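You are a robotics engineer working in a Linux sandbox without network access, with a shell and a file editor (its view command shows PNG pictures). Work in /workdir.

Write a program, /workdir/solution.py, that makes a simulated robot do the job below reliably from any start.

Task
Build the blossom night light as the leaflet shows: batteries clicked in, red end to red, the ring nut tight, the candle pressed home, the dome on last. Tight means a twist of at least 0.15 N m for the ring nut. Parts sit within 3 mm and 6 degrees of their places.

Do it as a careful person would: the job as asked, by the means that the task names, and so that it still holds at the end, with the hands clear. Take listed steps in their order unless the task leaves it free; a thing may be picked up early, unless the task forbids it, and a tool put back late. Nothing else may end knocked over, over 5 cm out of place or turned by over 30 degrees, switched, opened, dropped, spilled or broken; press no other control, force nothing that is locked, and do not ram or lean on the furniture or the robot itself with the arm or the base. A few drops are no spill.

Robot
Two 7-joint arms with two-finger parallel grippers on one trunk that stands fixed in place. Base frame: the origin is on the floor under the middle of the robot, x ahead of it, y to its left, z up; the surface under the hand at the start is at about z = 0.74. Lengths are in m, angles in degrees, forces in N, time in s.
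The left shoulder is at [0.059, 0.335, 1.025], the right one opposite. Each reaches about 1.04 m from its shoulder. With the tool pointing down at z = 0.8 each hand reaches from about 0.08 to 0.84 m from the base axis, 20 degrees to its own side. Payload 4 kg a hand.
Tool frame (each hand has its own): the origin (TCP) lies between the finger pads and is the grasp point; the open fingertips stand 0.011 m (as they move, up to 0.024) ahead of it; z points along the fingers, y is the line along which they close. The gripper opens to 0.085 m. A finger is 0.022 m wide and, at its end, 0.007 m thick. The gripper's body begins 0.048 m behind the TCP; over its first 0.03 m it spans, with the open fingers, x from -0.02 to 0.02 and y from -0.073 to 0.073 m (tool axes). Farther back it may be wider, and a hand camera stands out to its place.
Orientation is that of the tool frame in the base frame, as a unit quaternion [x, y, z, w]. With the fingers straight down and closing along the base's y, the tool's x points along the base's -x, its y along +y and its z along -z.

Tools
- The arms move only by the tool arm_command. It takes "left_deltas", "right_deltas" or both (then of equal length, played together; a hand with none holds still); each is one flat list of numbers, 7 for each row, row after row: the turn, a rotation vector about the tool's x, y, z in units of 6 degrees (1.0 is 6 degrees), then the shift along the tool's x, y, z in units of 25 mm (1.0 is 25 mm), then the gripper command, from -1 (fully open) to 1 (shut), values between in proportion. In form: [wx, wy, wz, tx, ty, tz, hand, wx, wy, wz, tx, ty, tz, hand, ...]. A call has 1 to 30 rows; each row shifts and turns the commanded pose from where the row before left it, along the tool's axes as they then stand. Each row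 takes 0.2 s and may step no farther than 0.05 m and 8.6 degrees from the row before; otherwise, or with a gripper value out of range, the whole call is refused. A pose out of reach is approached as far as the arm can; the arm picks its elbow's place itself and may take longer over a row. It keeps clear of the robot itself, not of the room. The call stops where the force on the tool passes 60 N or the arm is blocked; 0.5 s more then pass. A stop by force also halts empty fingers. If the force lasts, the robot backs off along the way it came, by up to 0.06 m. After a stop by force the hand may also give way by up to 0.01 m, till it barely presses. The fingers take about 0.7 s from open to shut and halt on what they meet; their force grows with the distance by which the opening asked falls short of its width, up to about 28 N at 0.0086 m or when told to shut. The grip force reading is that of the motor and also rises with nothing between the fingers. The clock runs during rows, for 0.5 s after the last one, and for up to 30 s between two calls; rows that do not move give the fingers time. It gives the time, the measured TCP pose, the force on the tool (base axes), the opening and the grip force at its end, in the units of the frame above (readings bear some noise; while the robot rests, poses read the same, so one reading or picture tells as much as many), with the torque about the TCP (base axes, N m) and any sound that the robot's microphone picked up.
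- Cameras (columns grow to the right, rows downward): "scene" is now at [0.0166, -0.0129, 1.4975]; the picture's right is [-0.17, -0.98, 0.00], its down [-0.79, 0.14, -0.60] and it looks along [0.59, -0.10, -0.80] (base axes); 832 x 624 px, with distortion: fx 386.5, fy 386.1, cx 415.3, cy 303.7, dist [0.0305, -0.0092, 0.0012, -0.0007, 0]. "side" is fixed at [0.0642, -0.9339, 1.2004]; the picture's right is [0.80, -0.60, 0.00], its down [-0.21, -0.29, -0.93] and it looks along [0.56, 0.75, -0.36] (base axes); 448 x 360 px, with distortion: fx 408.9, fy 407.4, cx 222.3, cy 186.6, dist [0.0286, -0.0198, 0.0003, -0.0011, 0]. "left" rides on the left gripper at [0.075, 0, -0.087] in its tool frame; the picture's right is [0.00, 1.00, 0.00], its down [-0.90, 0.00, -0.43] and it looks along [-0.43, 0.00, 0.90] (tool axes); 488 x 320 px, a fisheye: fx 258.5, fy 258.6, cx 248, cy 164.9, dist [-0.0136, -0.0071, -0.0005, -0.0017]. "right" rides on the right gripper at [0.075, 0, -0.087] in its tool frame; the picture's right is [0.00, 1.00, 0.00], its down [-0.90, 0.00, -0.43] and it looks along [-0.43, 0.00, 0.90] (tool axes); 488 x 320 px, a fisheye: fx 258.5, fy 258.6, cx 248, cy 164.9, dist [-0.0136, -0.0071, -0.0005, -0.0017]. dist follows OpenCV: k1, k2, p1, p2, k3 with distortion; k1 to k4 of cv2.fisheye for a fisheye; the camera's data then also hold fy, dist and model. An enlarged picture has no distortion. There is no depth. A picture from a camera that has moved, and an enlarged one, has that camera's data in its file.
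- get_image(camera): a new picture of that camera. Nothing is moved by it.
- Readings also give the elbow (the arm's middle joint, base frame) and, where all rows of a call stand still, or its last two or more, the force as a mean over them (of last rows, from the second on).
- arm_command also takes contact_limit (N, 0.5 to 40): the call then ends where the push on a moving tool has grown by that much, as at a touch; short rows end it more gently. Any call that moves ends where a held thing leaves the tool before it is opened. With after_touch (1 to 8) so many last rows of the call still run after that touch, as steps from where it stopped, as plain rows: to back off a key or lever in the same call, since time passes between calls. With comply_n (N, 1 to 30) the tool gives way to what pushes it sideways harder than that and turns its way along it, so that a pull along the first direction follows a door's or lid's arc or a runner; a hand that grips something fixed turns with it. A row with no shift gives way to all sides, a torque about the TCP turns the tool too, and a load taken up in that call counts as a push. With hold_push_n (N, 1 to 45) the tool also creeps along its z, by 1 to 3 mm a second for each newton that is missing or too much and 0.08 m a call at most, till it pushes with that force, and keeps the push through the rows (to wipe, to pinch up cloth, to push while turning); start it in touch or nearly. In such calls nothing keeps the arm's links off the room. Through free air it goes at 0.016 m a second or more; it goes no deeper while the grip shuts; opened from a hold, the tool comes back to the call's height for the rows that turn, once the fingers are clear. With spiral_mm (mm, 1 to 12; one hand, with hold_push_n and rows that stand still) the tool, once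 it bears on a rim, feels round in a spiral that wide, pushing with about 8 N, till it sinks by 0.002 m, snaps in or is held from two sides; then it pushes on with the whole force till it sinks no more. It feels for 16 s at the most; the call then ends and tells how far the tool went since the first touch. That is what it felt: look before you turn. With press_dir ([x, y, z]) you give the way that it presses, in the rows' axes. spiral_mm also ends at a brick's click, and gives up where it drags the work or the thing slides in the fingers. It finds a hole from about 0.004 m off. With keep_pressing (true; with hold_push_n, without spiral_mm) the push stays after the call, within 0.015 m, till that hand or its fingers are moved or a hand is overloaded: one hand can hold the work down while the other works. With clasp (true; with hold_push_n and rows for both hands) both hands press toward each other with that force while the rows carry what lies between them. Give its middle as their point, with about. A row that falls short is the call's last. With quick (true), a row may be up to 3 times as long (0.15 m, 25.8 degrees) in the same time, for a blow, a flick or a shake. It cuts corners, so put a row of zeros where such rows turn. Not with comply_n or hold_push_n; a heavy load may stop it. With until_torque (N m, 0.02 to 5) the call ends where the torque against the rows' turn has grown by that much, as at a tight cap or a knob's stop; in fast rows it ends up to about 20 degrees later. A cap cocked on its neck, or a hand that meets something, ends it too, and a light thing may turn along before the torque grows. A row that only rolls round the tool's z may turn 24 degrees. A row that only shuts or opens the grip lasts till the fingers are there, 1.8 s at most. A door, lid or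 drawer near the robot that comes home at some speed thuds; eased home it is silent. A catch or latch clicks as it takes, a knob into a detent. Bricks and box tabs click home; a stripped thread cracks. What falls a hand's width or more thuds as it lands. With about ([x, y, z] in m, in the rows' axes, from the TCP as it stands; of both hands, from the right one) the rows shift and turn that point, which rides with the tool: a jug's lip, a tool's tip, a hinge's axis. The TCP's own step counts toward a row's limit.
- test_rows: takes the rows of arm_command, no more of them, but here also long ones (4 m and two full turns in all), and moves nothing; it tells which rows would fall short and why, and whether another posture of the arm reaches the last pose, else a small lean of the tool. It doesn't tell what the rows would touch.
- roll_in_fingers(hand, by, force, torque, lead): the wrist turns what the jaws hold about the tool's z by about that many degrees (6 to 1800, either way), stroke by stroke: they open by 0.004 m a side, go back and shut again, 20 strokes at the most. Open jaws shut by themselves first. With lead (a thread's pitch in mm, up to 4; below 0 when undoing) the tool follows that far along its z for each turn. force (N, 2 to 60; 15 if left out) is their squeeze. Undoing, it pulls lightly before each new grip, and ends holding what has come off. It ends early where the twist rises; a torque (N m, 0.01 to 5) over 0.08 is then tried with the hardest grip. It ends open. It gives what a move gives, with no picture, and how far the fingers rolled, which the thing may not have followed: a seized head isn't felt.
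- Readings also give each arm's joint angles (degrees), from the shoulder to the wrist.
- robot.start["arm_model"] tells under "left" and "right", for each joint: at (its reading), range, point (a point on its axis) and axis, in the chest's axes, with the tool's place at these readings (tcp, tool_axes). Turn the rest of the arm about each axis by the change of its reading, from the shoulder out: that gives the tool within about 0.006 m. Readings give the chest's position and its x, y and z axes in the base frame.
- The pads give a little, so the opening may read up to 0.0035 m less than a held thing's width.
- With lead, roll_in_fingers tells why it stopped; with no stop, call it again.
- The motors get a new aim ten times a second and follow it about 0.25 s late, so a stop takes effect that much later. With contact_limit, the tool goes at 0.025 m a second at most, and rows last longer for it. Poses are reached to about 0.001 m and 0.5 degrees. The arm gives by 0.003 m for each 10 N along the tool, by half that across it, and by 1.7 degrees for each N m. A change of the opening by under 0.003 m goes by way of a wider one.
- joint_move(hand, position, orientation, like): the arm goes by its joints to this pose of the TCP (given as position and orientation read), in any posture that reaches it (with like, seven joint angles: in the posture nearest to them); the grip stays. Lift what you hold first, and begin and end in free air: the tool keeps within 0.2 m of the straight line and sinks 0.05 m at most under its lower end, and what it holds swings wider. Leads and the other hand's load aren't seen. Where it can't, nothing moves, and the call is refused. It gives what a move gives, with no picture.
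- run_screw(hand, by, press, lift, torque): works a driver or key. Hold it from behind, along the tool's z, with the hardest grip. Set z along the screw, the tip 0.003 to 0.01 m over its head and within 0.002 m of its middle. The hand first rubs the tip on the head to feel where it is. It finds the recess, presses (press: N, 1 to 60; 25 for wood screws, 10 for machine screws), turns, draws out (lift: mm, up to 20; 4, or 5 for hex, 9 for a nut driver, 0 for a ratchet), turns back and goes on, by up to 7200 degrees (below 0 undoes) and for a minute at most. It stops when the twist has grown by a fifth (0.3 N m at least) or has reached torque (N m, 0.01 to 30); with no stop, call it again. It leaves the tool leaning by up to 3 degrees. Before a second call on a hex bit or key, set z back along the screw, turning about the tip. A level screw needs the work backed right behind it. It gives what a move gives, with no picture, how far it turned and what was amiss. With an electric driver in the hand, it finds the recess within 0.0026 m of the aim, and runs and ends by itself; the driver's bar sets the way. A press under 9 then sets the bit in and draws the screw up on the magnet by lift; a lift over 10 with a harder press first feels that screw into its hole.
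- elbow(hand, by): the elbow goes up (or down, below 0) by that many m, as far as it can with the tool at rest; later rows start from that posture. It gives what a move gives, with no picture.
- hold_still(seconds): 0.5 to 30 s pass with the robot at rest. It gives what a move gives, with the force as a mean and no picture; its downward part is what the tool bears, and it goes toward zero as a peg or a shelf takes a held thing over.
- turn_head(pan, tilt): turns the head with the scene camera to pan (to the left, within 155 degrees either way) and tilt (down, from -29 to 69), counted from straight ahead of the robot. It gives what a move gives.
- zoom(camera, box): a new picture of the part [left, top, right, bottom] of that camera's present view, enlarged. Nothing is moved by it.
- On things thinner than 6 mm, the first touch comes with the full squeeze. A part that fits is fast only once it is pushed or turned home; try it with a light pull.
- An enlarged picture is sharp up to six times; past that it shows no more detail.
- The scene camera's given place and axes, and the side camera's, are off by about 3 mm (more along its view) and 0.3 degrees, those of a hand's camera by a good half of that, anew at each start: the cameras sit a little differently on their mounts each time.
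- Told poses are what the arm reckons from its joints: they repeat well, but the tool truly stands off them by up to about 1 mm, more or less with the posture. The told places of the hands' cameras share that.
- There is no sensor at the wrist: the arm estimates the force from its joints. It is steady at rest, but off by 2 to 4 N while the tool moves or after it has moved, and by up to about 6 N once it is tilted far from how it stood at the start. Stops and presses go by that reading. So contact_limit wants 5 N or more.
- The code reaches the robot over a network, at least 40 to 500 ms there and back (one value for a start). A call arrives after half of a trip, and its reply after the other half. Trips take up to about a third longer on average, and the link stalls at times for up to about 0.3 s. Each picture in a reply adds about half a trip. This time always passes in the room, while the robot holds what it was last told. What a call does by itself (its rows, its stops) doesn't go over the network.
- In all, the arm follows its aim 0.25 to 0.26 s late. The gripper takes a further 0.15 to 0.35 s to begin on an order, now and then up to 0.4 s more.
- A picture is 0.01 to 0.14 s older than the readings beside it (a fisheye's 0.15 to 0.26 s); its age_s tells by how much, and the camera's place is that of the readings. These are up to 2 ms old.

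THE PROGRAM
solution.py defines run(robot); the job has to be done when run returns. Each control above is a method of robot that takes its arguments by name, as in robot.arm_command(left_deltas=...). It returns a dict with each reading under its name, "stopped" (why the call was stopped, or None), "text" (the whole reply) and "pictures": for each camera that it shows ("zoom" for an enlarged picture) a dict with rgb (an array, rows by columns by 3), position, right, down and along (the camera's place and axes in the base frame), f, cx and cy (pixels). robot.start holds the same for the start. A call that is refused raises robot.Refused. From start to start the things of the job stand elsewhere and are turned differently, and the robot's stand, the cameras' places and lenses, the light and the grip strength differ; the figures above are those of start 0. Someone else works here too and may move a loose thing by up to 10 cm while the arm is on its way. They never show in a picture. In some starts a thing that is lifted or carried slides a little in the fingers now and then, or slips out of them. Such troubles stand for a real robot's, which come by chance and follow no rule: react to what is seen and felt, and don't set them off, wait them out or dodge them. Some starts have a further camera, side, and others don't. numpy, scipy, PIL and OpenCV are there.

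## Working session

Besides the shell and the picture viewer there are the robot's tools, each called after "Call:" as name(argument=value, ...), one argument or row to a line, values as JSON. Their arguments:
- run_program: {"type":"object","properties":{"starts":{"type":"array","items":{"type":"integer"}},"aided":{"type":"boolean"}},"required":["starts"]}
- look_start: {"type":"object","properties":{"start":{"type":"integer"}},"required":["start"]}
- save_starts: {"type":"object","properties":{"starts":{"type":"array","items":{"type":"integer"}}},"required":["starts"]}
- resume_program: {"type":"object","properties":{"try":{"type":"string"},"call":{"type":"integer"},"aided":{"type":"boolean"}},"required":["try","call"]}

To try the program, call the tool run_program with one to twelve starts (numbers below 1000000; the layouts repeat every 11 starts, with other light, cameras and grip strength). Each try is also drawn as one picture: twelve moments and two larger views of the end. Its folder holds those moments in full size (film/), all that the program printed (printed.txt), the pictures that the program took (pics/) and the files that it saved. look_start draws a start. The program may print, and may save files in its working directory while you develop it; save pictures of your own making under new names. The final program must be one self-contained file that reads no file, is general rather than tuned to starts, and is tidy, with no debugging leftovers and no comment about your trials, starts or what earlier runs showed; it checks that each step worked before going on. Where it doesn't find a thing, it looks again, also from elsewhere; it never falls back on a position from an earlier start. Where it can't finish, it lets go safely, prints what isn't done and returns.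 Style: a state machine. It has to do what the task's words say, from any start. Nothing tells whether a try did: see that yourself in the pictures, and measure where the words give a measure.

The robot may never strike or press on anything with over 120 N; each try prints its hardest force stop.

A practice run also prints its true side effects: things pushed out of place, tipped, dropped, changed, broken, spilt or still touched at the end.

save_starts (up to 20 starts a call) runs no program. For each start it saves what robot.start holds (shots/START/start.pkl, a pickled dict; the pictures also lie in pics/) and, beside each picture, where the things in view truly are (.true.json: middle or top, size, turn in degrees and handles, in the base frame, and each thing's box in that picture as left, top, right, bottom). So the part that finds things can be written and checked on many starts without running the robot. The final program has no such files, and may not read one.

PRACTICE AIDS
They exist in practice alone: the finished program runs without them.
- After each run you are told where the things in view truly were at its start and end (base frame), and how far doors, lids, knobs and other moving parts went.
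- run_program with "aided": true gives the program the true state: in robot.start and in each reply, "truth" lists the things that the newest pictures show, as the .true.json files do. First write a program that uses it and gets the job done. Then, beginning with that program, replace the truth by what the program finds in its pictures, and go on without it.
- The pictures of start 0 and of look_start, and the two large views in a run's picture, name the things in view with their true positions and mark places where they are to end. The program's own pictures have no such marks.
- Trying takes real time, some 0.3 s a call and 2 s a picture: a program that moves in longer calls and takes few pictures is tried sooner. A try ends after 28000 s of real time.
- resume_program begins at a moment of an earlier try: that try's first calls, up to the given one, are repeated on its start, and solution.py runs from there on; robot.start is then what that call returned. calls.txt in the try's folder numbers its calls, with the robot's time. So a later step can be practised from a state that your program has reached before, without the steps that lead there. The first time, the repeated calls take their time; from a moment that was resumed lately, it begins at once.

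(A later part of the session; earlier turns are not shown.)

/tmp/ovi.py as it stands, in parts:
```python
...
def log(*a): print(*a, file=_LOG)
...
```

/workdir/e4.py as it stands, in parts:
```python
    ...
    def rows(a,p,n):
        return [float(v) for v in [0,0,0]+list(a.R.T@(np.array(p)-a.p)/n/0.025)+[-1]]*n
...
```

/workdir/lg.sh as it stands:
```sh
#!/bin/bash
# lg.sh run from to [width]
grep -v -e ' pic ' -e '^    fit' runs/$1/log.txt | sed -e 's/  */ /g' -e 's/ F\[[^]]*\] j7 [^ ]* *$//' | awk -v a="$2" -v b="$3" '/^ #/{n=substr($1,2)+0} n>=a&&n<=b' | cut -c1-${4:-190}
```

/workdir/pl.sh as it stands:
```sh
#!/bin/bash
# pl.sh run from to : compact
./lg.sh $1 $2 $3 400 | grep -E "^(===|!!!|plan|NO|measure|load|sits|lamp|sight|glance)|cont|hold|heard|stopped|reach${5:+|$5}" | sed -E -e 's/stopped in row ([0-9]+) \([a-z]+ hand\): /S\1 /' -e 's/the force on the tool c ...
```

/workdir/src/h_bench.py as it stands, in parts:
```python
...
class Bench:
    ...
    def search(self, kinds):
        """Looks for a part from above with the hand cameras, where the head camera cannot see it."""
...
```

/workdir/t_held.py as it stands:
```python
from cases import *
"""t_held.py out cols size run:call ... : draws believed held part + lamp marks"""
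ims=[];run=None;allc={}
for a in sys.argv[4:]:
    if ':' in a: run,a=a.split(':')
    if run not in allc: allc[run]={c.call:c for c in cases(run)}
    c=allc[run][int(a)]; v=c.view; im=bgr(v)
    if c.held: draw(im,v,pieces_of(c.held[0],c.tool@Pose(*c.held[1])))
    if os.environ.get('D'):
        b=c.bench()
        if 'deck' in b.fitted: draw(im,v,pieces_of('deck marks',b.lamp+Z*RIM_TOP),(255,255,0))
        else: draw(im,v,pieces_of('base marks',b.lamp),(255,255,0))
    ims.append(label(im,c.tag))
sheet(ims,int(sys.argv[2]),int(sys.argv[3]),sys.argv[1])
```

View /workdir/v/a.png

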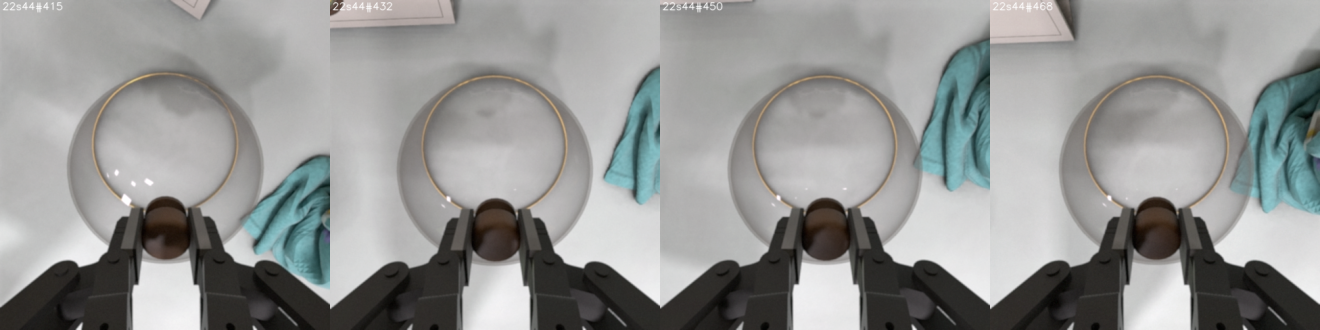

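```bash
cd /workdir; ./pl.sh 022_start44 495 999 150; echo; ./pl.sh 022_start45 31 140 140 | grep -v '^==='| head -70
```

```text
!!! Hitch('the dome does not go down')
=== recover at 776s call 496
=== fit_dome at 781s call 504
glance 0s base [646.7 -205.4 772.0] y-100.6 t0.0 h0 ERR [2.7 -1.4 0.0] true y-101 t0
lamp 645.1 -204.8 y-100.6 E[1.1 -0.8] y-101 t0
load t0.2 ERR [0.3 -0.5 0.8] t1 in [-0.5 1.2 83.9] [0.4 -1.0] TRUEin [-0.5 0.7 84.7]
 #509 793s r1 [644.7 -205.6 1035.8] f30 l1 op26.4 F[-1 1 -1] cont10 
 #510 798s r22 [645.4 -206.0 952.3] f30 l1 op26.4 F[-2 0 -1] cont5 
 #511 798s r1 [645.4 -204.8 945.3] f30 l1 op26.4 F[-2 1 -2] cont10 
 #512 802s r11 [645.1 -205.0 932.4] f30 l1 op26.4 F[-1 1 1] cont5 S11 touch
measure 1s dome [645.3 -205.5 847.7] y30.1 t0.3 h-165 ERR [0.3 -1.5 0.7] true y-68 t0
lamp 645.1 -204.8 y-100.6 E[1.1 -0.8] y-101 t0
=== finish at 809s call 519

measure 0s battery [405.7 70.1 747.2] y-54.4 t90.0 h-54 ERR [-0.3 0.1 0.2] true y-144 t0
plan battery [406 70 747] t90 left c3.5 w14 take f-54 l0 -> lamp ('battery', 0) f2 l12 0s
 #37 71s l2 [406.2 70.2 766.7] f-54 l0 op28.1 F[-0 0 2] cont8 
load t90.0 ERR [-0.4 1.0 0.2] t1 in [-1.0 0.1 19.6] [57.3 0.2] TRUEin [0.1 0.3 19.8]
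lamp 581.4 -44.4 y-88.9 E[-0.6 -0.4] y-88 t0 
load t88.9 ERR [-1.4 0.0 -1.2] t12 in [-1.0 0.1 20.5] [57.3 0.2] TRUEin [0.4 0.4 19.3]
 #44 81s l3 [581.4 -4.7 796.8] f1 l12 op14.0 F[-1 -0 1] cont10 
 #45 83s l6 [581.4 -4.5 780.2] f1 l12 op14.0 F[-1 -0 0] cont12 heard: snap
lamp 581.7 -43.2 y-88.2 E[-0.3 -0.2] y-88 t0 
plan battery [378 282 747] t90 left c3.5 w14 take f-97 l8 -> lamp ('battery', 1) f-180 l14 0s
measure 0s battery [379.1 283.2 747.2] y85.9 t90.0 h86 ERR [0.1 0.2 0.2] true y-5 t0
plan battery [379 283 747] t90 left c4.0 w14 take f-94 l8 -> lamp ('battery', 1) f-180 l14 0s
 #54 98s l2 [379.4 280.1 766.5] f-94 l8 op27.5 F[1 -1 1] cont8 
load t89.9 ERR [-0.5 0.7 0.2] t1 in [-0.8 0.2 19.8] [-56.7 -0.4] TRUEin [-0.1 -0.4 19.9]
lamp 583.4 -43.0 y-88.7 E[1.4 0.0] y-88 t0 
load t97.1 ERR [2.2 0.1 1.6] t11 in [-2.4 0.4 18.5] [-55.3 -0.4] TRUEin [-0.0 0.1 19.8]
 #61 108s l3 [577.0 -83.4 794.0] f179 l19 op14.0 F[-0 -1 1] cont10 
 #62 111s l7 [577.2 -83.4 782.1] f179 l19 op14.0 F[-0 -1 0] cont12 S7 touch
 #63 113s l8 [577.2 -83.3 781.4] f179 l19 op14.0 F[-8 5 20] hold20 
lamp 585.4 -49.8 y-89.2 E[1.4 0.2] y-89 t0 
load t90.2 ERR [1.3 0.1 1.4] t12 in [-2.4 0.4 18.5] [-55.3 -0.4] TRUEin [-0.8 0.0 19.5]
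 #68 119s l3 [576.7 -90.3 793.7] f178 l19 op14.0 F[-0 -1 0] cont10 
 #69 121s l6 [578.3 -90.2 781.8] f178 l20 op14.0 F[-1 -1 2] cont12 S6 touch
 #70 124s l8 [578.4 -90.2 781.5] f178 l20 op14.0 F[-7 5 20] hold20 
lamp 586.2 -57.7 y-89.5 E[2.2 -0.7] y-89 t0 
load t89.9 ERR [1.2 -0.1 1.8] t12 in [-2.4 0.4 18.5] [-55.3 -0.4] TRUEin [-0.7 0.2 19.9]
 #75 130s l3 [580.8 -98.0 793.9] f178 l20 op14.0 F[-0 -0 0] cont10 
 #76 132s l7 [579.7 -97.6 781.8] f178 l19 op14.0 F[-1 -2 1] cont12 S7 touch
 #77 134s l8 [579.8 -97.7 781.6] f178 l19 op14.0 F[-9 5 19] hold20 
!!! Hitch('the battery does not click in')
lamp 587.3 -65.8 y-90.6 E[2.3 0.2] y-90 t0 
load t89.9 ERR [3.0 0.1 0.9] t14 in [-2.4 0.4 18.5] [-55.3 -0.4] TRUEin [0.7 0.1 18.6]
 #92 167s l3 [579.0 -106.0 792.8] f176 l19 op14.0 F[-0 -1 -0] cont10 
 #93 169s l6 [580.2 -105.9 782.8] f177 l19 op14.0 F[1 -0 1] cont12 S6 touch
 #94 171s l8 [580.3 -105.6 781.7] f177 l20 op14.0 F[-4 5 20] hold20 
lamp 586.1 -69.8 y-92.0 E[2.1 0.2] y-91 t0 
load t89.9 ERR [2.1 -0.1 0.5] t12 in [-2.4 0.4 18.5] [-55.3 -0.4] TRUEin [-0.2 0.3 18.5]
 #99 177s l3 [576.4 -109.0 793.9] f175 l19 op14.0 F[-0 -1 1] cont10 
 #100 180s l7 [578.2 -110.0 781.7] f175 l19 op14.0 F[1 -1 1] cont12 S7 touch
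 #101 182s l8 [578.2 -110.0 781.6] f175 l20 op14.0 F[-4 3 19] hold20 
lamp 583.4 -74.9 y-93.2 E[2.4 0.1] y-92 t0 
load t89.8 ERR [2.7 0.7 0.3] t12 in [-2.4 0.4 18.5] [-55.3 -0.4] TRUEin [0.3 -0.4 18.0]
 #106 188s l3 [575.0 -114.6 794.2] f174 l19 op14.0 F[2 -0 1] cont10 
 #107 190s l7 [575.0 -114.0 781.7] f174 l19 op14.0 F[0 -2 2] cont12 S7 touch
 #108 193s l8 [575.1 -114.1 781.4] f174 l19 op14.0 F[-6 4 19] hold20 
!!! Hitch('the battery does not click in')
 #120 219s l2 [392.0 158.8 786.8] f-28 l0 op14.0 F[-1 -1 2] cont10 
 #121 220s l5 [392.0 159.0 768.6] f-28 l0 op14.0 F[-1 -1 2] cont6 
plan battery [393 158 747] t90 right c3.0 w14 take f152 l0 -> lamp ('battery', 1) f-4 l12 1s
measure 0s battery [393.0 158.7 747.2] y153.9 t90.0 h154 ERR [0.0 -0.3 0.2] true y62 t0
plan battery [393 159 747] t90 right c3.1 w14 take f154 l0 -> lamp ('battery', 1) f-4 l12 0s
 #137 249s r2 [393.3 157.8 768.4] f154 l0 op27.5 F[-2 0 2] cont8 
!!! Hitch('the fingers did not close on the battery')
plan battery [325 150 747] t90 right c2.9 w14 take f153 l0 -> lamp ('battery', 1) f-4 l12 0s
```

```bash
cd /workdir; cat > t_inh.py <<'E'
import re,glob,sys,numpy as np
kind=sys.argv[1]; rows=[]
for f in sorted(glob.glob('runs/0*/log.txt')):
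    if f[5:8]<'019': continue
    prev=None; L=open(f).read().split('\n')
    for i,l in enumerate(L):
        if l.startswith('plan'): prev=None; n=0
        m=re.match(r'load (\w+) %s .* in \[(.*?)\] \[(.*?)\] TRUEin \[(.*?)\]'%kind,l)
        if m:
            e,a,t=(np.array(x.split(),float) for x in m.groups()[1:]); n+=1
            sc=re.search(r'fit \w+ (\S+)',L[i-1]); 
            if n==2: rows.append((f[5:-8],prev[0]-prev[2],e-t,t-prev[2],np.degrees(np.arcsin(np.clip(a/57.3,-1,1))-np.arcsin(np.clip(prev[1]/57.3,-1,1))),a,sc and sc[1],prev[0]-t))
            prev=(e,a,t)
np.set_printoptions(precision=1,suppress=True)
for sg in (1,-1):
  R=[r for r in rows if r[5][0]*sg>=0]
  print('axis sign',sg,len(R),'rms gripped',np.sqrt(np.mean([r[1]**2 for r in R],0)),'carried',np.sqrt(np.mean([r[2]**2 for r in R],0)),'no update',np.sqrt(np.mean([r[7]**2 for r in R],0)))
for r in rows:
    if max(abs(r[2]).max(),abs(r[3]).max())>float(sys.argv[2]): print(r[0],'err0',r[1],'err1',r[2],'true move',r[3],'axis',r[5],'score',r[6])
E
python3 t_inh.py battery 1.9; python3 t_held.py v/a.png 4 330 022_start45:56 022_start45:60 022_start45:67 022_start45:43
```

```text
axis sign 1 57 rms gripped [1.6 0.4 1.3] carried [1.6 0.5 1.4] no update [1.6 0.6 1.4]
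axis sign -1 17 rms gripped [1.2 0.6 1. ] carried [1.2 0.5 0.9] no update [1.3 0.5 1.1]
019_start29 err0 [-1.8  0.6 -0.2] err1 [-1.2 -0.4  2. ] true move [ 0.2  0.9 -1.1] axis [57.3  0.1] score 0.82
019_start31 err0 [-1.6  0.3 -0.4] err1 [-2.1  0.2  0.4] true move [-0.1  0.1  0.4] axis [56.7  0.1] score 0.88
019_start32 err0 [ 0.4 -0.8  0.8] err1 [-0.9  1.8  0.1] true move [ 1.3 -2.6  0.7] axis [57.3  0.1] score 0.72
019_start32 err0 [ 0.5  0.1 -0.1] err1 [-2.   0.2  0.2] true move [ 2.4 -0.3 -0.6] axis [-53.   1.] score 0.80
020_start40 err0 [ 5.   0.2 -4.5] err1 [ 5.3  0.4 -5.2] true move [-0.3 -0.2  0.7] axis [43.9  0. ] score 0.48
021_start40 err0 [ 6.1  0.3 -5.4] err1 [ 6.  -0.3 -5.4] true move [0.1 0.6 0. ] axis [43.9  0. ] score 0.48
021_start41 err0 [-0.8  0.1 -0.2] err1 [ 0.7  0.  -0.4] true move [-2.7  0.2 -1. ] axis [57.3  0.4] score 0.70
021_start42 err0 [-2.7  0.4 -3.8] err1 [-2.5 -0.1  1.3] true move [ 1.   0.3 -0.5] axis [  0.  -57.3] score 0.83
022_start45 err0 [-0.7  0.6 -0.1] err1 [-2.4  0.3 -1.3] true move [ 0.1  0.5 -0.1] axis [-55.3  -0.4] score 0.72
022_start51 err0 [ 5.6  0.4 -5.1] err1 [ 5.9  0.2 -4.8] true move [-0.3  0.2 -0.3] axis [43.9  0. ] score 0.41
```

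View /workdir/v/a.png

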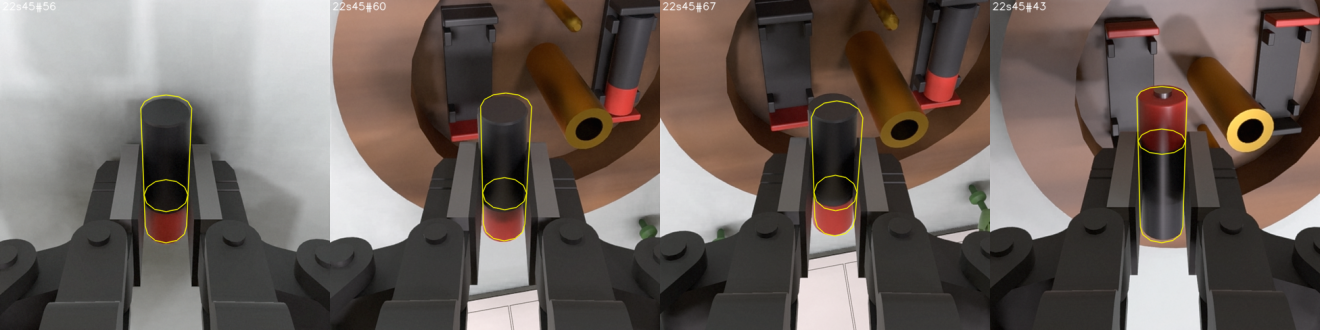

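```bash
cd /workdir; for s in 46 51 53; do for n in $(grep -A1 '!!!' runs/022_start$s/log.txt | grep -o 'call [0-9]*' | cut -d' ' -f2); do echo "## $s $n"; ./lg.sh 022_start$s $((n-8)) $((n+16)) 150 | grep -E '^(measure|plan|load|!!!|sight)|cont|op0.0' | sed 's/stopped in row \([0-9]*\) ([a-z]* hand).*/S\1/' | head -12; done; done
```

```text
## 46 56
measure 0s battery [420.2 112.1 747.2] y-114.8 t90.0 h-115 ERR [0.2 1.1 0.2] true y-24 t126
plan battery [420 112 747] t90 left c3.1 w14 take f-115 l0 -> lamp ('battery', 0) f1 l12 0s
 #55 108s l2 [420.8 111.8 767.4] f-114 l0 op28.8 F[-1 1 1] j7 19,41,63/49 cont8 
 #56 109s l1 [420.6 111.8 767.2] f-114 l0 op0.0
!!! Hitch('the fingers did not close on the battery')
 #57 111s l5 [420.7 112.2 827.8] f-114 l0 op0.0
 #58 117s l21 [432.0 669.3 951.3] f40 l0 op0.0
plan battery [405 200 747] t90 left c2.9 w14 take f-66 l0 -> lamp ('battery', 0) f1 l12 0s
measure 0s battery [406.0 200.9 747.2] y-69.0 t90.0 h-69 ERR [0.0 0.9 0.2] true y22 t149
plan battery [406 201 747] t90 left c3.2 w14 take f-69 l0 -> lamp ('battery', 0) f1 l12 0s
 #70 138s l2 [406.0 200.2 767.5] f-69 l0 op28.4 F[2 0 -1] j7 9,37,26/8 cont8 
load True battery [405.5 201.8 747.2] y150.3 t90.1 h-69 ERR [-0.5 1.8 0.2] true y20 t147 in [-1.6 -0.0 20.6] [57.3 -0.1] TRUEin [0.2 0.1 20.8]
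## 46 369
 #362 612s r2 [541.8 48.6 777.7] f-23 l24 op54.4 F[-0 0 0] j7 66,56,-69/-109 cont8 
load True yellow [565.3 39.3 752.2] y153.1 t62.6 h159 ERR [0.3 -0.7 -1.8] true y-174 t63 in [13.0 -1.0 34.0] [-35.8 1.6] TRUEin [13.2 -1.5 32.2]
load True yellow [624.2 -163.8 838.3] y120.7 t12.2 h-150 ERR [-1.8 1.2 0.3] true y126 t13 in [12.6 -5.6 32.1] [-36.7 13.2] TRUEin [14.4 -6.2 31.0]
 #369 623s r2 [629.0 -174.2 854.6] f-55 l40 op38.4 F[-0 -0 -2] j7 3,79,-59/-64 cont10 right hand out of reach, approached as far as the arm can: row 2
!!! Hitch('the yellow met something on its way down')
 #371 631s r21 [430.6 -670.8 1028.8] f-40 l0 op0.0 F[-1 -2 0] j7 -63,32,-11/-11 heard: thud
!!! Hitch('the yellow left the fingers')
 #372 633s r6 [430.3 -669.6 950.0] f-40 l0 op0.0
plan yellow [501 -534 790] t180 right c15.1 w12 take f105 l40 -> room f174 l45 6s
measure 0s yellow [499.7 -533.3 765.0] y180.0 t180.0 h0 ERR [0.7 -2.3 -1.0] true y93 t180
plan yellow [500 -533 790] t180 right c15.1 w12 take f105 l40 -> room f174 l45 5s
 #384 660s r2 [497.8 -525.6 787.1] f105 l40 op22.0 F[0 -2 -0] j7 -22,50,26/26 cont8 
## 46 371
load True yellow [565.3 39.3 752.2] y153.1 t62.6 h159 ERR [0.3 -0.7 -1.8] true y-174 t63 in [13.0 -1.0 34.0] [-35.8 1.6] TRUEin [13.2 -1.5 32.2]
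load True yellow [624.2 -163.8 838.3] y120.7 t12.2 h-150 ERR [-1.8 1.2 0.3] true y126 t13 in [12.6 -5.6 32.1] [-36.7 13.2] TRUEin [14.4 -6.2 31.0]
 #369 623s r2 [629.0 -174.2 854.6] f-55 l40 op38.4 F[-0 -0 -2] j7 3,79,-59/-64 cont10 right hand out of reach, approached as far as the arm can: row 2
!!! Hitch('the yellow met something on its way down')
 #371 631s r21 [430.6 -670.8 1028.8] f-40 l0 op0.0 F[-1 -2 0] j7 -63,32,-11/-11 heard: thud
!!! Hitch('the yellow left the fingers')
 #372 633s r6 [430.3 -669.6 950.0] f-40 l0 op0.0
plan yellow [501 -534 790] t180 right c15.1 w12 take f105 l40 -> room f174 l45 6s
measure 0s yellow [499.7 -533.3 765.0] y180.0 t180.0 h0 ERR [0.7 -2.3 -1.0] true y93 t180
plan yellow [500 -533 790] t180 right c15.1 w12 take f105 l40 -> room f174 l45 5s
 #384 660s r2 [497.8 -525.6 787.1] f105 l40 op22.0 F[0 -2 -0] j7 -22,50,26/26 cont8 
load True yellow [499.9 -533.2 765.0] y179.8 t179.8 h121 ERR [0.9 -2.2 -1.0] true y93 t179 in [8.4 0.1 22.3] [37.0 -0.1] TRUEin [9.6 -0.2 20.0]
## 51 345
plan yellow [727 -213 740] t0 right c3.5 w40 take f-60 l8 -> lamp ('pick', 7) f-96 l8 2s
measure 0s yellow [727.6 -213.8 765.5] y0.0 t0.5 h-31 ERR [0.6 -1.8 -0.5] true y-127 t0
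plan yellow [727 -214 740] t1 right c3.6 w40 take f-60 l8 -> lamp ('pick', 7) f-96 l8 2s
 #344 516s r2 [729.5 -217.3 805.1] f-60 l8 op54.3 F[-1 -1 1] j7 14,70,-54/-71 cont8 
 #345 517s r1 [729.5 -217.2 805.9] f-60 l8 op0.0
!!! Hitch('the fingers did not close on the yellow')
 #346 518s r5 [729.3 -217.2 865.0] f-60 l8 op0.0
 #347 522s r17 [428.9 -667.6 952.9] f-40 l0 op0.0
 #348 523s r1 [430.2 -670.3 949.8] f-40 l0 op0.0
plan pink [716 -56 740] t0 right c3.7 w40 take f135 l8 -> lamp ('pick', 6) f174 l8 1s
measure 0s pink [717.7 -56.6 765.5] y0.0 t2.9 h101 ERR [1.7 -1.6 -0.5] true y-57 t0
plan pink [718 -58 740] t3 right c3.8 w40 take f135 l11 -> lamp ('pick', 6) f174 l8 1s
## 53 357
plan yellow [596 331 740] t0 right c9.9 w40 take f-150 l32 -> lamp ('pick', 7) f-126 l32 2s
measure 0s yellow [594.4 330.9 765.5] y0.0 t0.2 h92 ERR [0.4 -0.1 -0.5] true y103 t0
plan yellow [594 331 740] t0 right c9.9 w40 take f-150 l32 -> lamp ('pick', 7) f-126 l32 2s
 #356 593s r2 [589.1 328.1 798.0] f-150 l32 op54.0 F[0 -1 0] j7 43,80,127/136 cont8 
 #357 595s r1 [589.3 327.8 798.4] f-150 l32 op0.0
!!! Hitch('the fingers did not close on the yellow')
 #358 597s r6 [588.7 328.4 857.9] f-150 l32 op0.0
 #359 604s r30 [436.0 -625.0 949.3] f-32 l2 op0.0
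 #360 605s r1 [429.3 -670.7 949.7] f-40 l0 op0.0
plan pink [926 202 740] t0 left c9.9 w40 take f-15 l32 -> lamp ('pick', 4) f-78 l32 2s
measure 0s pink [922.5 202.4 765.5] y-0.0 t1.5 h78 ERR [-0.5 -0.6 -0.5] true y140 t0
plan pink [922 202 740] t2 left c9.8 w40 take f-14 l32 -> lamp ('pick', 4) f-78 l32 2s
```

```bash
cd /workdir; ls; wc -l src/*; cat build.py; cat sub.py
```

```text
build.py
cases.pkl
cases.py
col.py
dev.py
e1.py
e2.py
e3.py
e4.py
e5.py
e6.py
e_edit1.py
e_edit10.py
e_edit11.py
e_edit2.py
e_edit3.py
e_edit4.py
e_edit5.py
e_edit6.py
e_edit7.py
e_edit8.py
e_edit9.py
inj.py
lay.py
lg.sh
lib.py
log.txt
mont.py
mos.py
ov.py
pic.py
pics
pl.sh
runs
shots
solution.py
src
src_019
src_021
start0
sub.py
t1.py
t_b.py
t_batt.py
t_can.py
t_can2.py
t_col.py
t_deck.py
t_dome.py
t_dome2.py
t_dome3.py
t_drop.py
t_fall.py
t_held.py
t_hs.py
t_inh.py
t_lamp.py
t_load.py
t_map.py
t_meas.py
t_op.py
t_p2.py
t_plan.py
t_push.py
t_rack.py
t_rim.py
t_shape.py
t_show.py
t_slip.py
t_sur.py
t_sur2.py
t_tight.py
t_x.py
v
   115 src/a_geom.py
    90 src/b_shapes.py
   239 src/c_vision.py
   326 src/d_find.py
   124 src/e_room.py
   303 src/f_robot.py
   214 src/g_plan.py
   331 src/h_bench.py
   564 src/i_job.py
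  2306 total
import glob,sys
def source(dev=None):
    s=''.join(open(f).read() for f in sorted(glob.glob('/workdir/src/[a-y]_*.py')))
    return s+(open(dev).read() if dev else '')
if __name__=='__main__':
    open('/workdir/solution.py','w').write(source(sys.argv[1] if len(sys.argv)>1 else None))
def sub(f,a,b):
    f=[g for g in __import__('glob').glob(f'/workdir/src/{f}_*.py')][0] if len(f)==1 else f
    s=open(f).read(); assert s.count(a)==1,(f,s.count(a),a); open(f,'w').write(s.replace(a,b,1))
```

```bash
cd /workdir; sed -n 1,420p src/i_job.py
```

```text
# ----------------------------------------------------------------------------------------------------- the job

NUT_START, NUT_SEAT, THREAD_PITCH = 56.5 * MM, 52 * MM, 1.5 * MM
STROKE, FREE_TURN = 300, 720  # the wrist's turn for one grip, and how far the nut surely runs free
CANDLE_SEAT = 52.5 * MM
# Where a pick or the dome is tried round the aim (mm): toward the hand's camera and sideways.
PROBES = ((0, 0), (2, 0), (-2, 0), (0, 2), (0, -2), (4, 0), (-4, 0))


class State(enum.Enum):
    PREPARE = 'finding the parts'
    BATTERIES = 'clicking in the batteries'
    DECK = 'setting the deck on the base'
    NUT = 'setting the ring nut on the post'
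    TIGHTEN = 'tightening the ring nut'
    CANDLE = 'pressing the candle home'
    LEAVES = 'planting the leaves'
    BLOSSOMS = 'planting the blossoms'
    INSPECT = 'checking the picks'
    DOME = 'setting the dome on'
    DONE = 'done'


class Job(Bench):
    """The steps of the leaflet, one state each."""

    MAX_HITCHES = 8  # in a row, with no further part fitted

    def __init__(self, robot):
        super().__init__(robot)
        self.troubles = (Hitch, robot.Refused, ValueError, cv2.error)
        self.screwed = 0.0
        self.plan = None
        self.setbacks = 0

    def run(self):
        steps = {
            State.PREPARE: self.prepare, State.BATTERIES: self.fit_battery, State.DECK: self.fit_deck,
            State.NUT: self.fit_nut, State.TIGHTEN: self.tighten, State.CANDLE: self.fit_candle,
            State.LEAVES: self.fit_leaf, State.BLOSSOMS: self.fit_blossom, State.INSPECT: self.inspect,
            State.DOME: self.fit_dome,
        }
        state, hitches, troubled, most_fitted = State.PREPARE, 0, False, 0
        while state is not State.DONE and hitches <= self.MAX_HITCHES:
            try:
                if troubled:
                    self.recover()
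                state, troubled = steps[state](), False
            except Impasse as trouble:
                print(f'While {state.value}: {trouble}')
                break
            except self.troubles as trouble:
                print(f'While {state.value}: {trouble}')
                hitches, troubled = hitches + 1, True
            if len(self.fitted) > most_fitted:
                hitches, most_fitted = 0, len(self.fitted)
                for arm in self.arms:
                    arm.snags.clear()
        self.finish()
        states = list(State)
        undone = [left.value for left in states[states.index(state):-1]]
        print('Not done: ' + ', '.join(undone) + '.' if undone else 'The night light is built.')

    def recover(self):
        """Gets the hands clear and looks at the table again. A part that keeps failing is laid down for a new grip."""
        for arm in self.arms:
            self.withdraw(arm)
        self.survey()
        self.setbacks += 1
        for arm in self.arms:
            if arm.held and self.setbacks > 1:
                self.lay_down(arm)
                self.survey()
        if not any(arm.held for arm in self.arms):
            self.clear_lamp()

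    def clear_lamp(self):
        """Takes parts that have fallen onto the lamp off it, after the picks that stand in the way of that."""
        for thing in [t for t in self.loose if t.lying and norm(flat(t.middle - self.lamp.p)) < 0.08]:
            while not self.fetch(thing, self.table_stops(thing)):
                self.unplant_near(thing)
            self.rest_at_stop(self.plan)

    def unplant_near(self, fallen):
        """Moves the planted pick that is nearest to a fallen part to the rack."""
        planted = {slot: Thing(t.kind, self.lamp @ t.pose) for slot, t in self.fitted.items() if t.kind in PICKS}
        for slot in sorted(planted, key=lambda slot: norm(flat(planted[slot].middle - fallen.middle)))[:3]:
            home = self.fitted.pop(slot)
            self.loose.append(planted[slot])
            if self.fetch(planted[slot], self.rack_stops(planted[slot])):
                return self.rest_at_stop(self.plan)
            self.fitted[slot] = home
            self.loose.pop()
        self.nudge(fallen)
        raise Hitch(f'no hand can grip the {fallen.kind} on the lamp')

    def finish(self):
        for arm in self.arms:
            try:
                self.withdraw(arm)
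                if arm.held:
                    self.lay_down(arm)
                self.park(arm)
            except self.troubles as trouble:
                print(f'While clearing the {arm.name} hand: {trouble}')

    @staticmethod
    def withdraw(arm):
        if not arm.held and arm.asked < arm.opening - 2 * MM:
            arm.release()
        if arm.pose.p[2] < 0.93:
            with contextlib.suppress(Hitch):
                arm.lift(0.06)

    def lay_down(self, arm):
        """Sets what a hand holds on a free spot of the table."""
        part = arm.pose @ arm.held.pose
        lowest = Thing(arm.held.kind, part).lowest
        spots = self.free_spots(0.1 if arm.held.kind in ('deck', 'dome') else 0.06) or self.free_spots(0.04)
        for spot in sorted(spots, key=lambda spot: norm(spot - vec(0.5, 0.15 * arm.side, TABLE))):
            facing = heading(spot - arm.shoulder) - heading(arm.pose.R[:, 0])
            tool = arm.pose.turned(turn(Z, facing), part.p) + level(spot - part.p, TABLE - lowest)
            cost = standing_cost(arm, tool, (arm.opening + 7 * MM,), Z * 0.04, self.room())
            if cost is not None and cost < 10:
                with arm.trying(tool):
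                    self.go(arm, tool + Z * 0.04)
                    self.lower(arm, tool, 0.015, past=3 * MM)
                self.let_go(arm)
                return
        raise Hitch(f'there is no room to lay the {arm.held.kind} down')

    # ---- getting a part to where it goes

    def free_spots(self, radius):
        room, disc = self.room(), lathe((2, radius / MM - 25), (2, radius / MM / 3))
        return [spot for spot in self.bare_spots(radius, 0.03) if room.clearance(spot + disc) > 25 * MM]

    def rack_stops(self, thing):
        """The free holes of the rack in which a pick can wait for a better grip or for the other hand."""
        if thing.kind not in PICKS or 'rack' not in self.boards:
            return []
        rack, shoulder = self.boards['rack'], self.nearest_arm(self.lamp.p).shoulder
        others = [other for other in self.loose if other is not thing or not thing.lying]
        return [Place('rack', Pose(hole - Z * PICK_DEPTH), True, 52, cost=8 * norm(rack(hole) - shoulder))
                for hole in RACK_HOLES if all(norm(flat(other.middle - rack(hole))) > 0.045 for other in others)]

    def table_stops(self, thing):
        """Places on the table where a part can wait, the most promising first."""
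        if not thing.lying and thing.kind != 'nut':
            return []
        rotation = turn(Y, 95 if thing.inverted else MARKS[thing.kind].lean)
        corners = np.vstack(pieces_of(thing.kind, Pose(np.zeros(3), rotation)))
        centred = Pose(-level((corners.min(0) + corners.max(0)) / 2, corners[:, 2].min()), rotation)
        chosen = []
        for spot in sorted(self.free_spots(0.065) or self.free_spots(0.045), key=lambda spot: norm(spot - X * 0.45)):
            if len(chosen) < 4 and all(norm(spot - other) > 0.08 for other in chosen):
                chosen.append(spot)
        return [Place('room', upright(spot, yaw) @ centred, not thing.lying, 60)
                for spot in chosen for yaw in ((180, 0, 90, 270) if thing.lying else (0,))]

    def plan_for(self, thing, places, arms, stay=None):
        """The best way to get a part to one of the places, or to a stop from which it gets there more easily."""
        room = self.room(without=thing)

        def best(part, goals, hands=self.arms, near=None):
            return best_plan(part, goals, hands, self.frames, room, near)

        def resting_at(stop):
            return settled(Thing(thing.kind, self.frames[stop.frame] @ stop.pose))

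        def route(part, hands=self.arms, near=None):
            """The whole cost and the first leg of the way, straight or by the rack."""
            direct = best(part, places, hands, near)
            cost = direct.cost if direct else np.inf
            holes = self.rack_stops(thing) if cost > 9 else []
            while holes and (leg := best(part, holes, hands, near)):
                onward = best(resting_at(leg.place), places)
                if onward:
                    return (cost, direct) if cost < leg.cost + onward.cost else (leg.cost + onward.cost, leg)
                holes.remove(leg.place)
            return cost, direct

        if not places or places[0].frame != 'lamp':
            return best(thing, places, arms, stay) if places else None
        total, plan = route(thing, arms, stay)
        for stop in self.table_stops(thing) if total > 28 else []:
            first = best(thing, [stop], arms, stay)
            rest = route(resting_at(stop))[0] if first else np.inf
            if rest < np.inf:
                return first if first.cost + rest < total else plan
        return plan

    def bring(self, places_by_kind):
        """Gets a part into a hand that can set it at one of the places for its kind. Returns the plan for that."""
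        for _ in range(5):
            if not any(arm.held for arm in self.arms):
                self.take(places_by_kind)
            if self.plan.place.frame == 'lamp':
                return self.plan
            self.rest_at_stop(self.plan)
        raise Hitch('the part does not get to the lamp')

    def take(self, places_by_kind):
        if not any(thing.kind in places_by_kind for thing in self.loose):
            self.survey()
        if not any(thing.kind in places_by_kind for thing in self.loose):
            self.search(list(places_by_kind))
        owner = self.nearest_arm(self.lamp.p)
        things = sorted((thing for thing in self.loose if thing.kind in places_by_kind),
                        key=lambda t: norm(t.middle - owner.shoulder) + t.lying * (t.kind in PICKS))
        if not any(self.fetch(thing, places_by_kind[thing.kind]) for thing in things):
            any(self.nudge(thing) for thing in things)
            raise Hitch(f'no hand can grip the {things[0].kind} where it is')

    def fetch(self, thing, places):
        """Measures a part and grips it for its way to one of the places. Returns False where there is no such way."""
        plan = self.plan_for(thing, places, self.arms)
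        if plan is None and not thing.measured:
            self.measure_from_above(thing)
            plan = self.plan_for(thing, places, self.arms)
        for _ in range(2 if plan else 0):
            arm = plan.arm
            with arm.trying(plan.take):
                self.measure(arm, thing, plan.take + Z * 0.035 + plan.take.axis * -0.025)
            plan = self.plan_for(thing, places, [arm], plan.take) or self.plan_for(thing, places, self.arms)
            if plan is None or plan.arm is arm:
                break
        if plan:
            with plan.arm.trying(plan.take):
                self.grip(thing, plan)
        return plan is not None

    def nudge(self, thing):
        """Pushes a part toward open space with shut fingers. Returns False where there is no room for that."""
        push = best_push(thing, self.arms, self.room(without=thing))
        if push:
            arm, start, end = push
            arm.asked = 0
            with arm.trying(start):
                self.go(arm, start + Z * 0.04)
                if arm.move(start, contact_limit=6) and not arm.pose.is_near(start, 3 * MM, 3):
                    raise Hitch(f'the hand met something on its way down beside the {thing.kind}')
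            arm.snags += [start] * bool(arm.move(end, contact_limit=8))
            arm.shift(unit(start.p - end.p) * 3 * MM)
        return push is not None

    def grip(self, thing, plan):
        arm, grasp = plan.arm, plan.grasp
        arm.asked = grasp.opening
        self.go(arm, plan.take + jaws_up(plan.take) * 0.035, without=thing)
        if arm.move(plan.take, contact_limit=8) and norm(arm.pose.p - plan.take.p) > 2 * MM:
            raise Hitch(f'the hand met something on its way down to the {thing.kind}')
        arm.grip(0)
        if not -5 * MM < arm.opening - grasp.width < 3.5 * MM:
            raise Hitch(f'the fingers did not close on the {thing.kind}')
        self.loose.remove(thing)
        arm.held, grasp.closed, self.plan, self.setbacks = grasp, arm.opening, plan, 0
        self.dome_taken |= thing.kind == 'dome'
        if thing.kind in PICKS and not thing.lying:
            grasp.pose = arm.pose.inverse() @ thing.pose
        else:
            grasp.pose = grasp.pose + (plan.take.p[2] - arm.pose.p[2]) * (Z @ arm.pose.R)
        self.watch_load(arm, 'gripped')
        arm.lift(0.045)

    def put_pose(self, plan):
        """The tool pose that sets the part, as it now sits in the fingers, at its place."""
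        frame, held = self.frames[plan.place.frame], plan.arm.held.pose
        goal, rotation = frame @ plan.place.pose, (frame @ plan.put).R
        if plan.grasp.kind == 'deck':
            rotation = goal.R @ held.R.T
        rotation = swing(rotation @ held.axis, goal.axis) @ rotation
        return Pose(goal.p - rotation @ held.p, rotation)

    def approach(self, plan, height, since='carried'):
        """Carries the part over its place and measures both there. Returns the tool pose that sets it down."""
        arm, place, large = plan.arm, plan.place, plan.grasp.kind in ('deck', 'dome')
        if large and not self.glance_at_lamp(arm):
            self.park(arm)
            self.glance_at_lamp(arm)
        self.go(arm, self.put_pose(plan) + Z * height)
        if place.frame == 'lamp':
            self.watch_lamp(arm, 0 if large else 10)
        elif place.frame == 'rack':
            self.watch_rack(arm, self.boards['rack'](place.pose.p))
        view = self.watch_load(arm, since)
        tool = self.put_pose(plan)
        if view and plan.grasp.kind in PICKS and place.frame != 'room':
            hole = self.frames[place.frame](place.pose.p) + Z * PICK_DEPTH
            for pixel in hole_pixels(view, [hole])[1]:
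                offset = view.at_height(pixel, hole[2]) - hole
                tool += offset * (norm(offset) < 5 * MM)
        return tool

    @staticmethod
    def lower(arm, tool, clear, limit=6, past=0.0, step=0.004):
        """Comes down to a tool pose from a height over it, stopping at a touch. Returns the height that is left."""
        arm.sounds = ''
        if arm.move(tool + Z * clear, contact_limit=10) and not arm.pose.is_near(tool + Z * clear, 2 * MM, 2):
            raise Hitch(f'the {arm.held.kind} met something on its way down')
        arm.move(tool + -Z * past, step, contact_limit=limit)
        return arm.pose.p[2] - tool.p[2]

    @staticmethod
    def ease_down(arm, tool, height, spiral):
        """While a part is caught more than a height over its place, presses it straight and then feels round."""
        for width in (0, spiral):
            if arm.pose.p[2] - tool.p[2] > height:
                arm.press(10, width)

    @staticmethod
    def press_home(arm, pushes):
        """Presses harder and harder until the part snaps in. Returns whether it did."""
        for force, spiral in pushes:
            if 'snap' not in arm.sounds:
                arm.press(force, spiral)
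        return 'snap' in arm.sounds

    @staticmethod
    def let_go(arm, rise=0.05):
        part = arm.pose @ arm.held.pose
        arm.release()
        arm.lift(rise)
        return part

    def rest_at_stop(self, plan):
        if plan.place.frame == 'rack':
            part = self.plant(plan)
        else:
            with plan.arm.trying(plan.put):
                if self.lower(plan.arm, self.approach(plan, 0.03), 0.008, past=MM) > 6 * MM:
                    raise Hitch('something is in the way on the table')
            part = self.let_go(plan.arm)
        self.loose.append(settled(Thing(plan.grasp.kind, part)))

    def probe(self, arm, tool, probes=PROBES):
        """Lowers a pick into its hole or the dome round the deck, trying round the aim where it meets the surface.
        Returns whether it went down."""
        forward = unit(flat(tool.R[:, 0]))
        for along, beside in probes:
            aim = tool + (forward * along + cross(Z, forward) * beside) * MM
            left = self.lower(arm, aim, PICK_DEPTH + 4 * MM, limit=5, past=2 * MM, step=1.5 * MM)
            if 2 * MM < left < 6.5 * MM:
                arm.move(aim + -Z * 2 * MM, 1.5 * MM, contact_limit=6)
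            if arm.pose.p[2] - tool.p[2] < 4 * MM:
                return True
            arm.shift(Z * max(tool.p[2] + PICK_DEPTH + 4 * MM - arm.pose.p[2], 3 * MM))
        return False

    def plant(self, plan):
        """Sticks a pick into its hole and lets go. Returns the pick's pose."""
        arm = plan.arm
        for since in ('carried', 'pushed', 'pushed'):
            tool = self.approach(plan, 0.04) if since == 'carried' else None
            if tool is None or (arm.held.blindness and arm.load_has_slid):
                self.sight_axis(arm)
                tool = self.approach(plan, 0.04, 'sighted')
            sank = self.probe(arm, tool or self.approach(plan, 0.04, since))
            if sank and (self.watch_load(arm, 'pushed') or since != 'carried'):
                part, goal = arm.pose @ arm.held.pose, self.frames[plan.place.frame] @ plan.place.pose
                if part.tilt < 12 and norm(part.p - goal.p) < 7 * MM:
                    self.let_go(arm)
                    return goal.turned(turn(Z, part.yaw - goal.yaw))
            arm.lift(0.025)
        raise Hitch(f'the {plan.grasp.kind} pick does not find its hole')

    def sits(self, view, thing, within=4 * MM):
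        """Whether a picture shows a fitted part in its place."""
        pose = self.lamp @ thing.pose
        others = [piece for other in self.built if other.kind in PICKS + ('candle',)
                  and norm(other.pose.p - pose.p) > 5 * MM for piece in hull_of(other.kind, other.pose)]
        seen, score = fit([Match(thing.kind, view, pose, hidden=others)], pose, resting_freedoms(thing.kind, pose))
        return score > 0.35 and norm(seen.p - pose.p) < within

    @contextlib.contextmanager
    def on_trial(self, slot, thing):
        """Counts a part as fitted unless the checks that follow find otherwise."""
        self.fitted[slot] = thing
        try:
            yield
        except Hitch:
            del self.fitted[slot]
            raise

    # ---- the states

    def prepare(self):
        self.calibrate()
        return State.BATTERIES

    def fit_battery(self):
        places = [Place('lamp', Pose(holder, turn(X, -90)), False, 21, slot=('battery', i))
                  for i, holder in enumerate(HOLDERS) if ('battery', i) not in self.fitted]
        if not places:
            return State.DECK
        plan = self.bring({'battery': places})
        arm = plan.arm
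        for since, along in (('carried', 0), ('pushed', -MM), ('pushed', MM)):
            tool = self.approach(plan, 0.06, since) + self.lamp.R @ Y * along
            left = self.lower(arm, tool, 0.016, limit=12, past=8 * MM)
            if self.press_home(arm, [(20, 0)] if left < 10 * MM else []):
                self.let_go(arm, 0.07)
                self.fitted[plan.place.slot] = Thing('battery', plan.place.pose)
                self.watch_lamp(arm)
                return State.BATTERIES
            arm.lift(0.04)
        raise Hitch('the battery does not click in')

    def fit_deck(self):
        place = Place('lamp', Pose(Z * RIM_TOP), False, 9, drop=0.05)
        plan = self.bring({'deck': [place]})
        arm = plan.arm
        tool = self.approach(plan, 0.05)
        self.lower(arm, tool, 0.04, past=6 * MM)
        self.ease_down(arm, tool, 0.025, spiral=4)
        for angle in (0, 3, -6, 9, -12):
            if 2.5 * MM < arm.pose.p[2] - tool.p[2] < 0.025:
                arm.shift(Z * 5 * MM)
                arm.move(arm.pose.turned(turn(Z, angle), self.lamp.p))
                arm.shift(Z * (tool.p[2] - 6 * MM - arm.pose.p[2]), 0.004, contact_limit=6)
```

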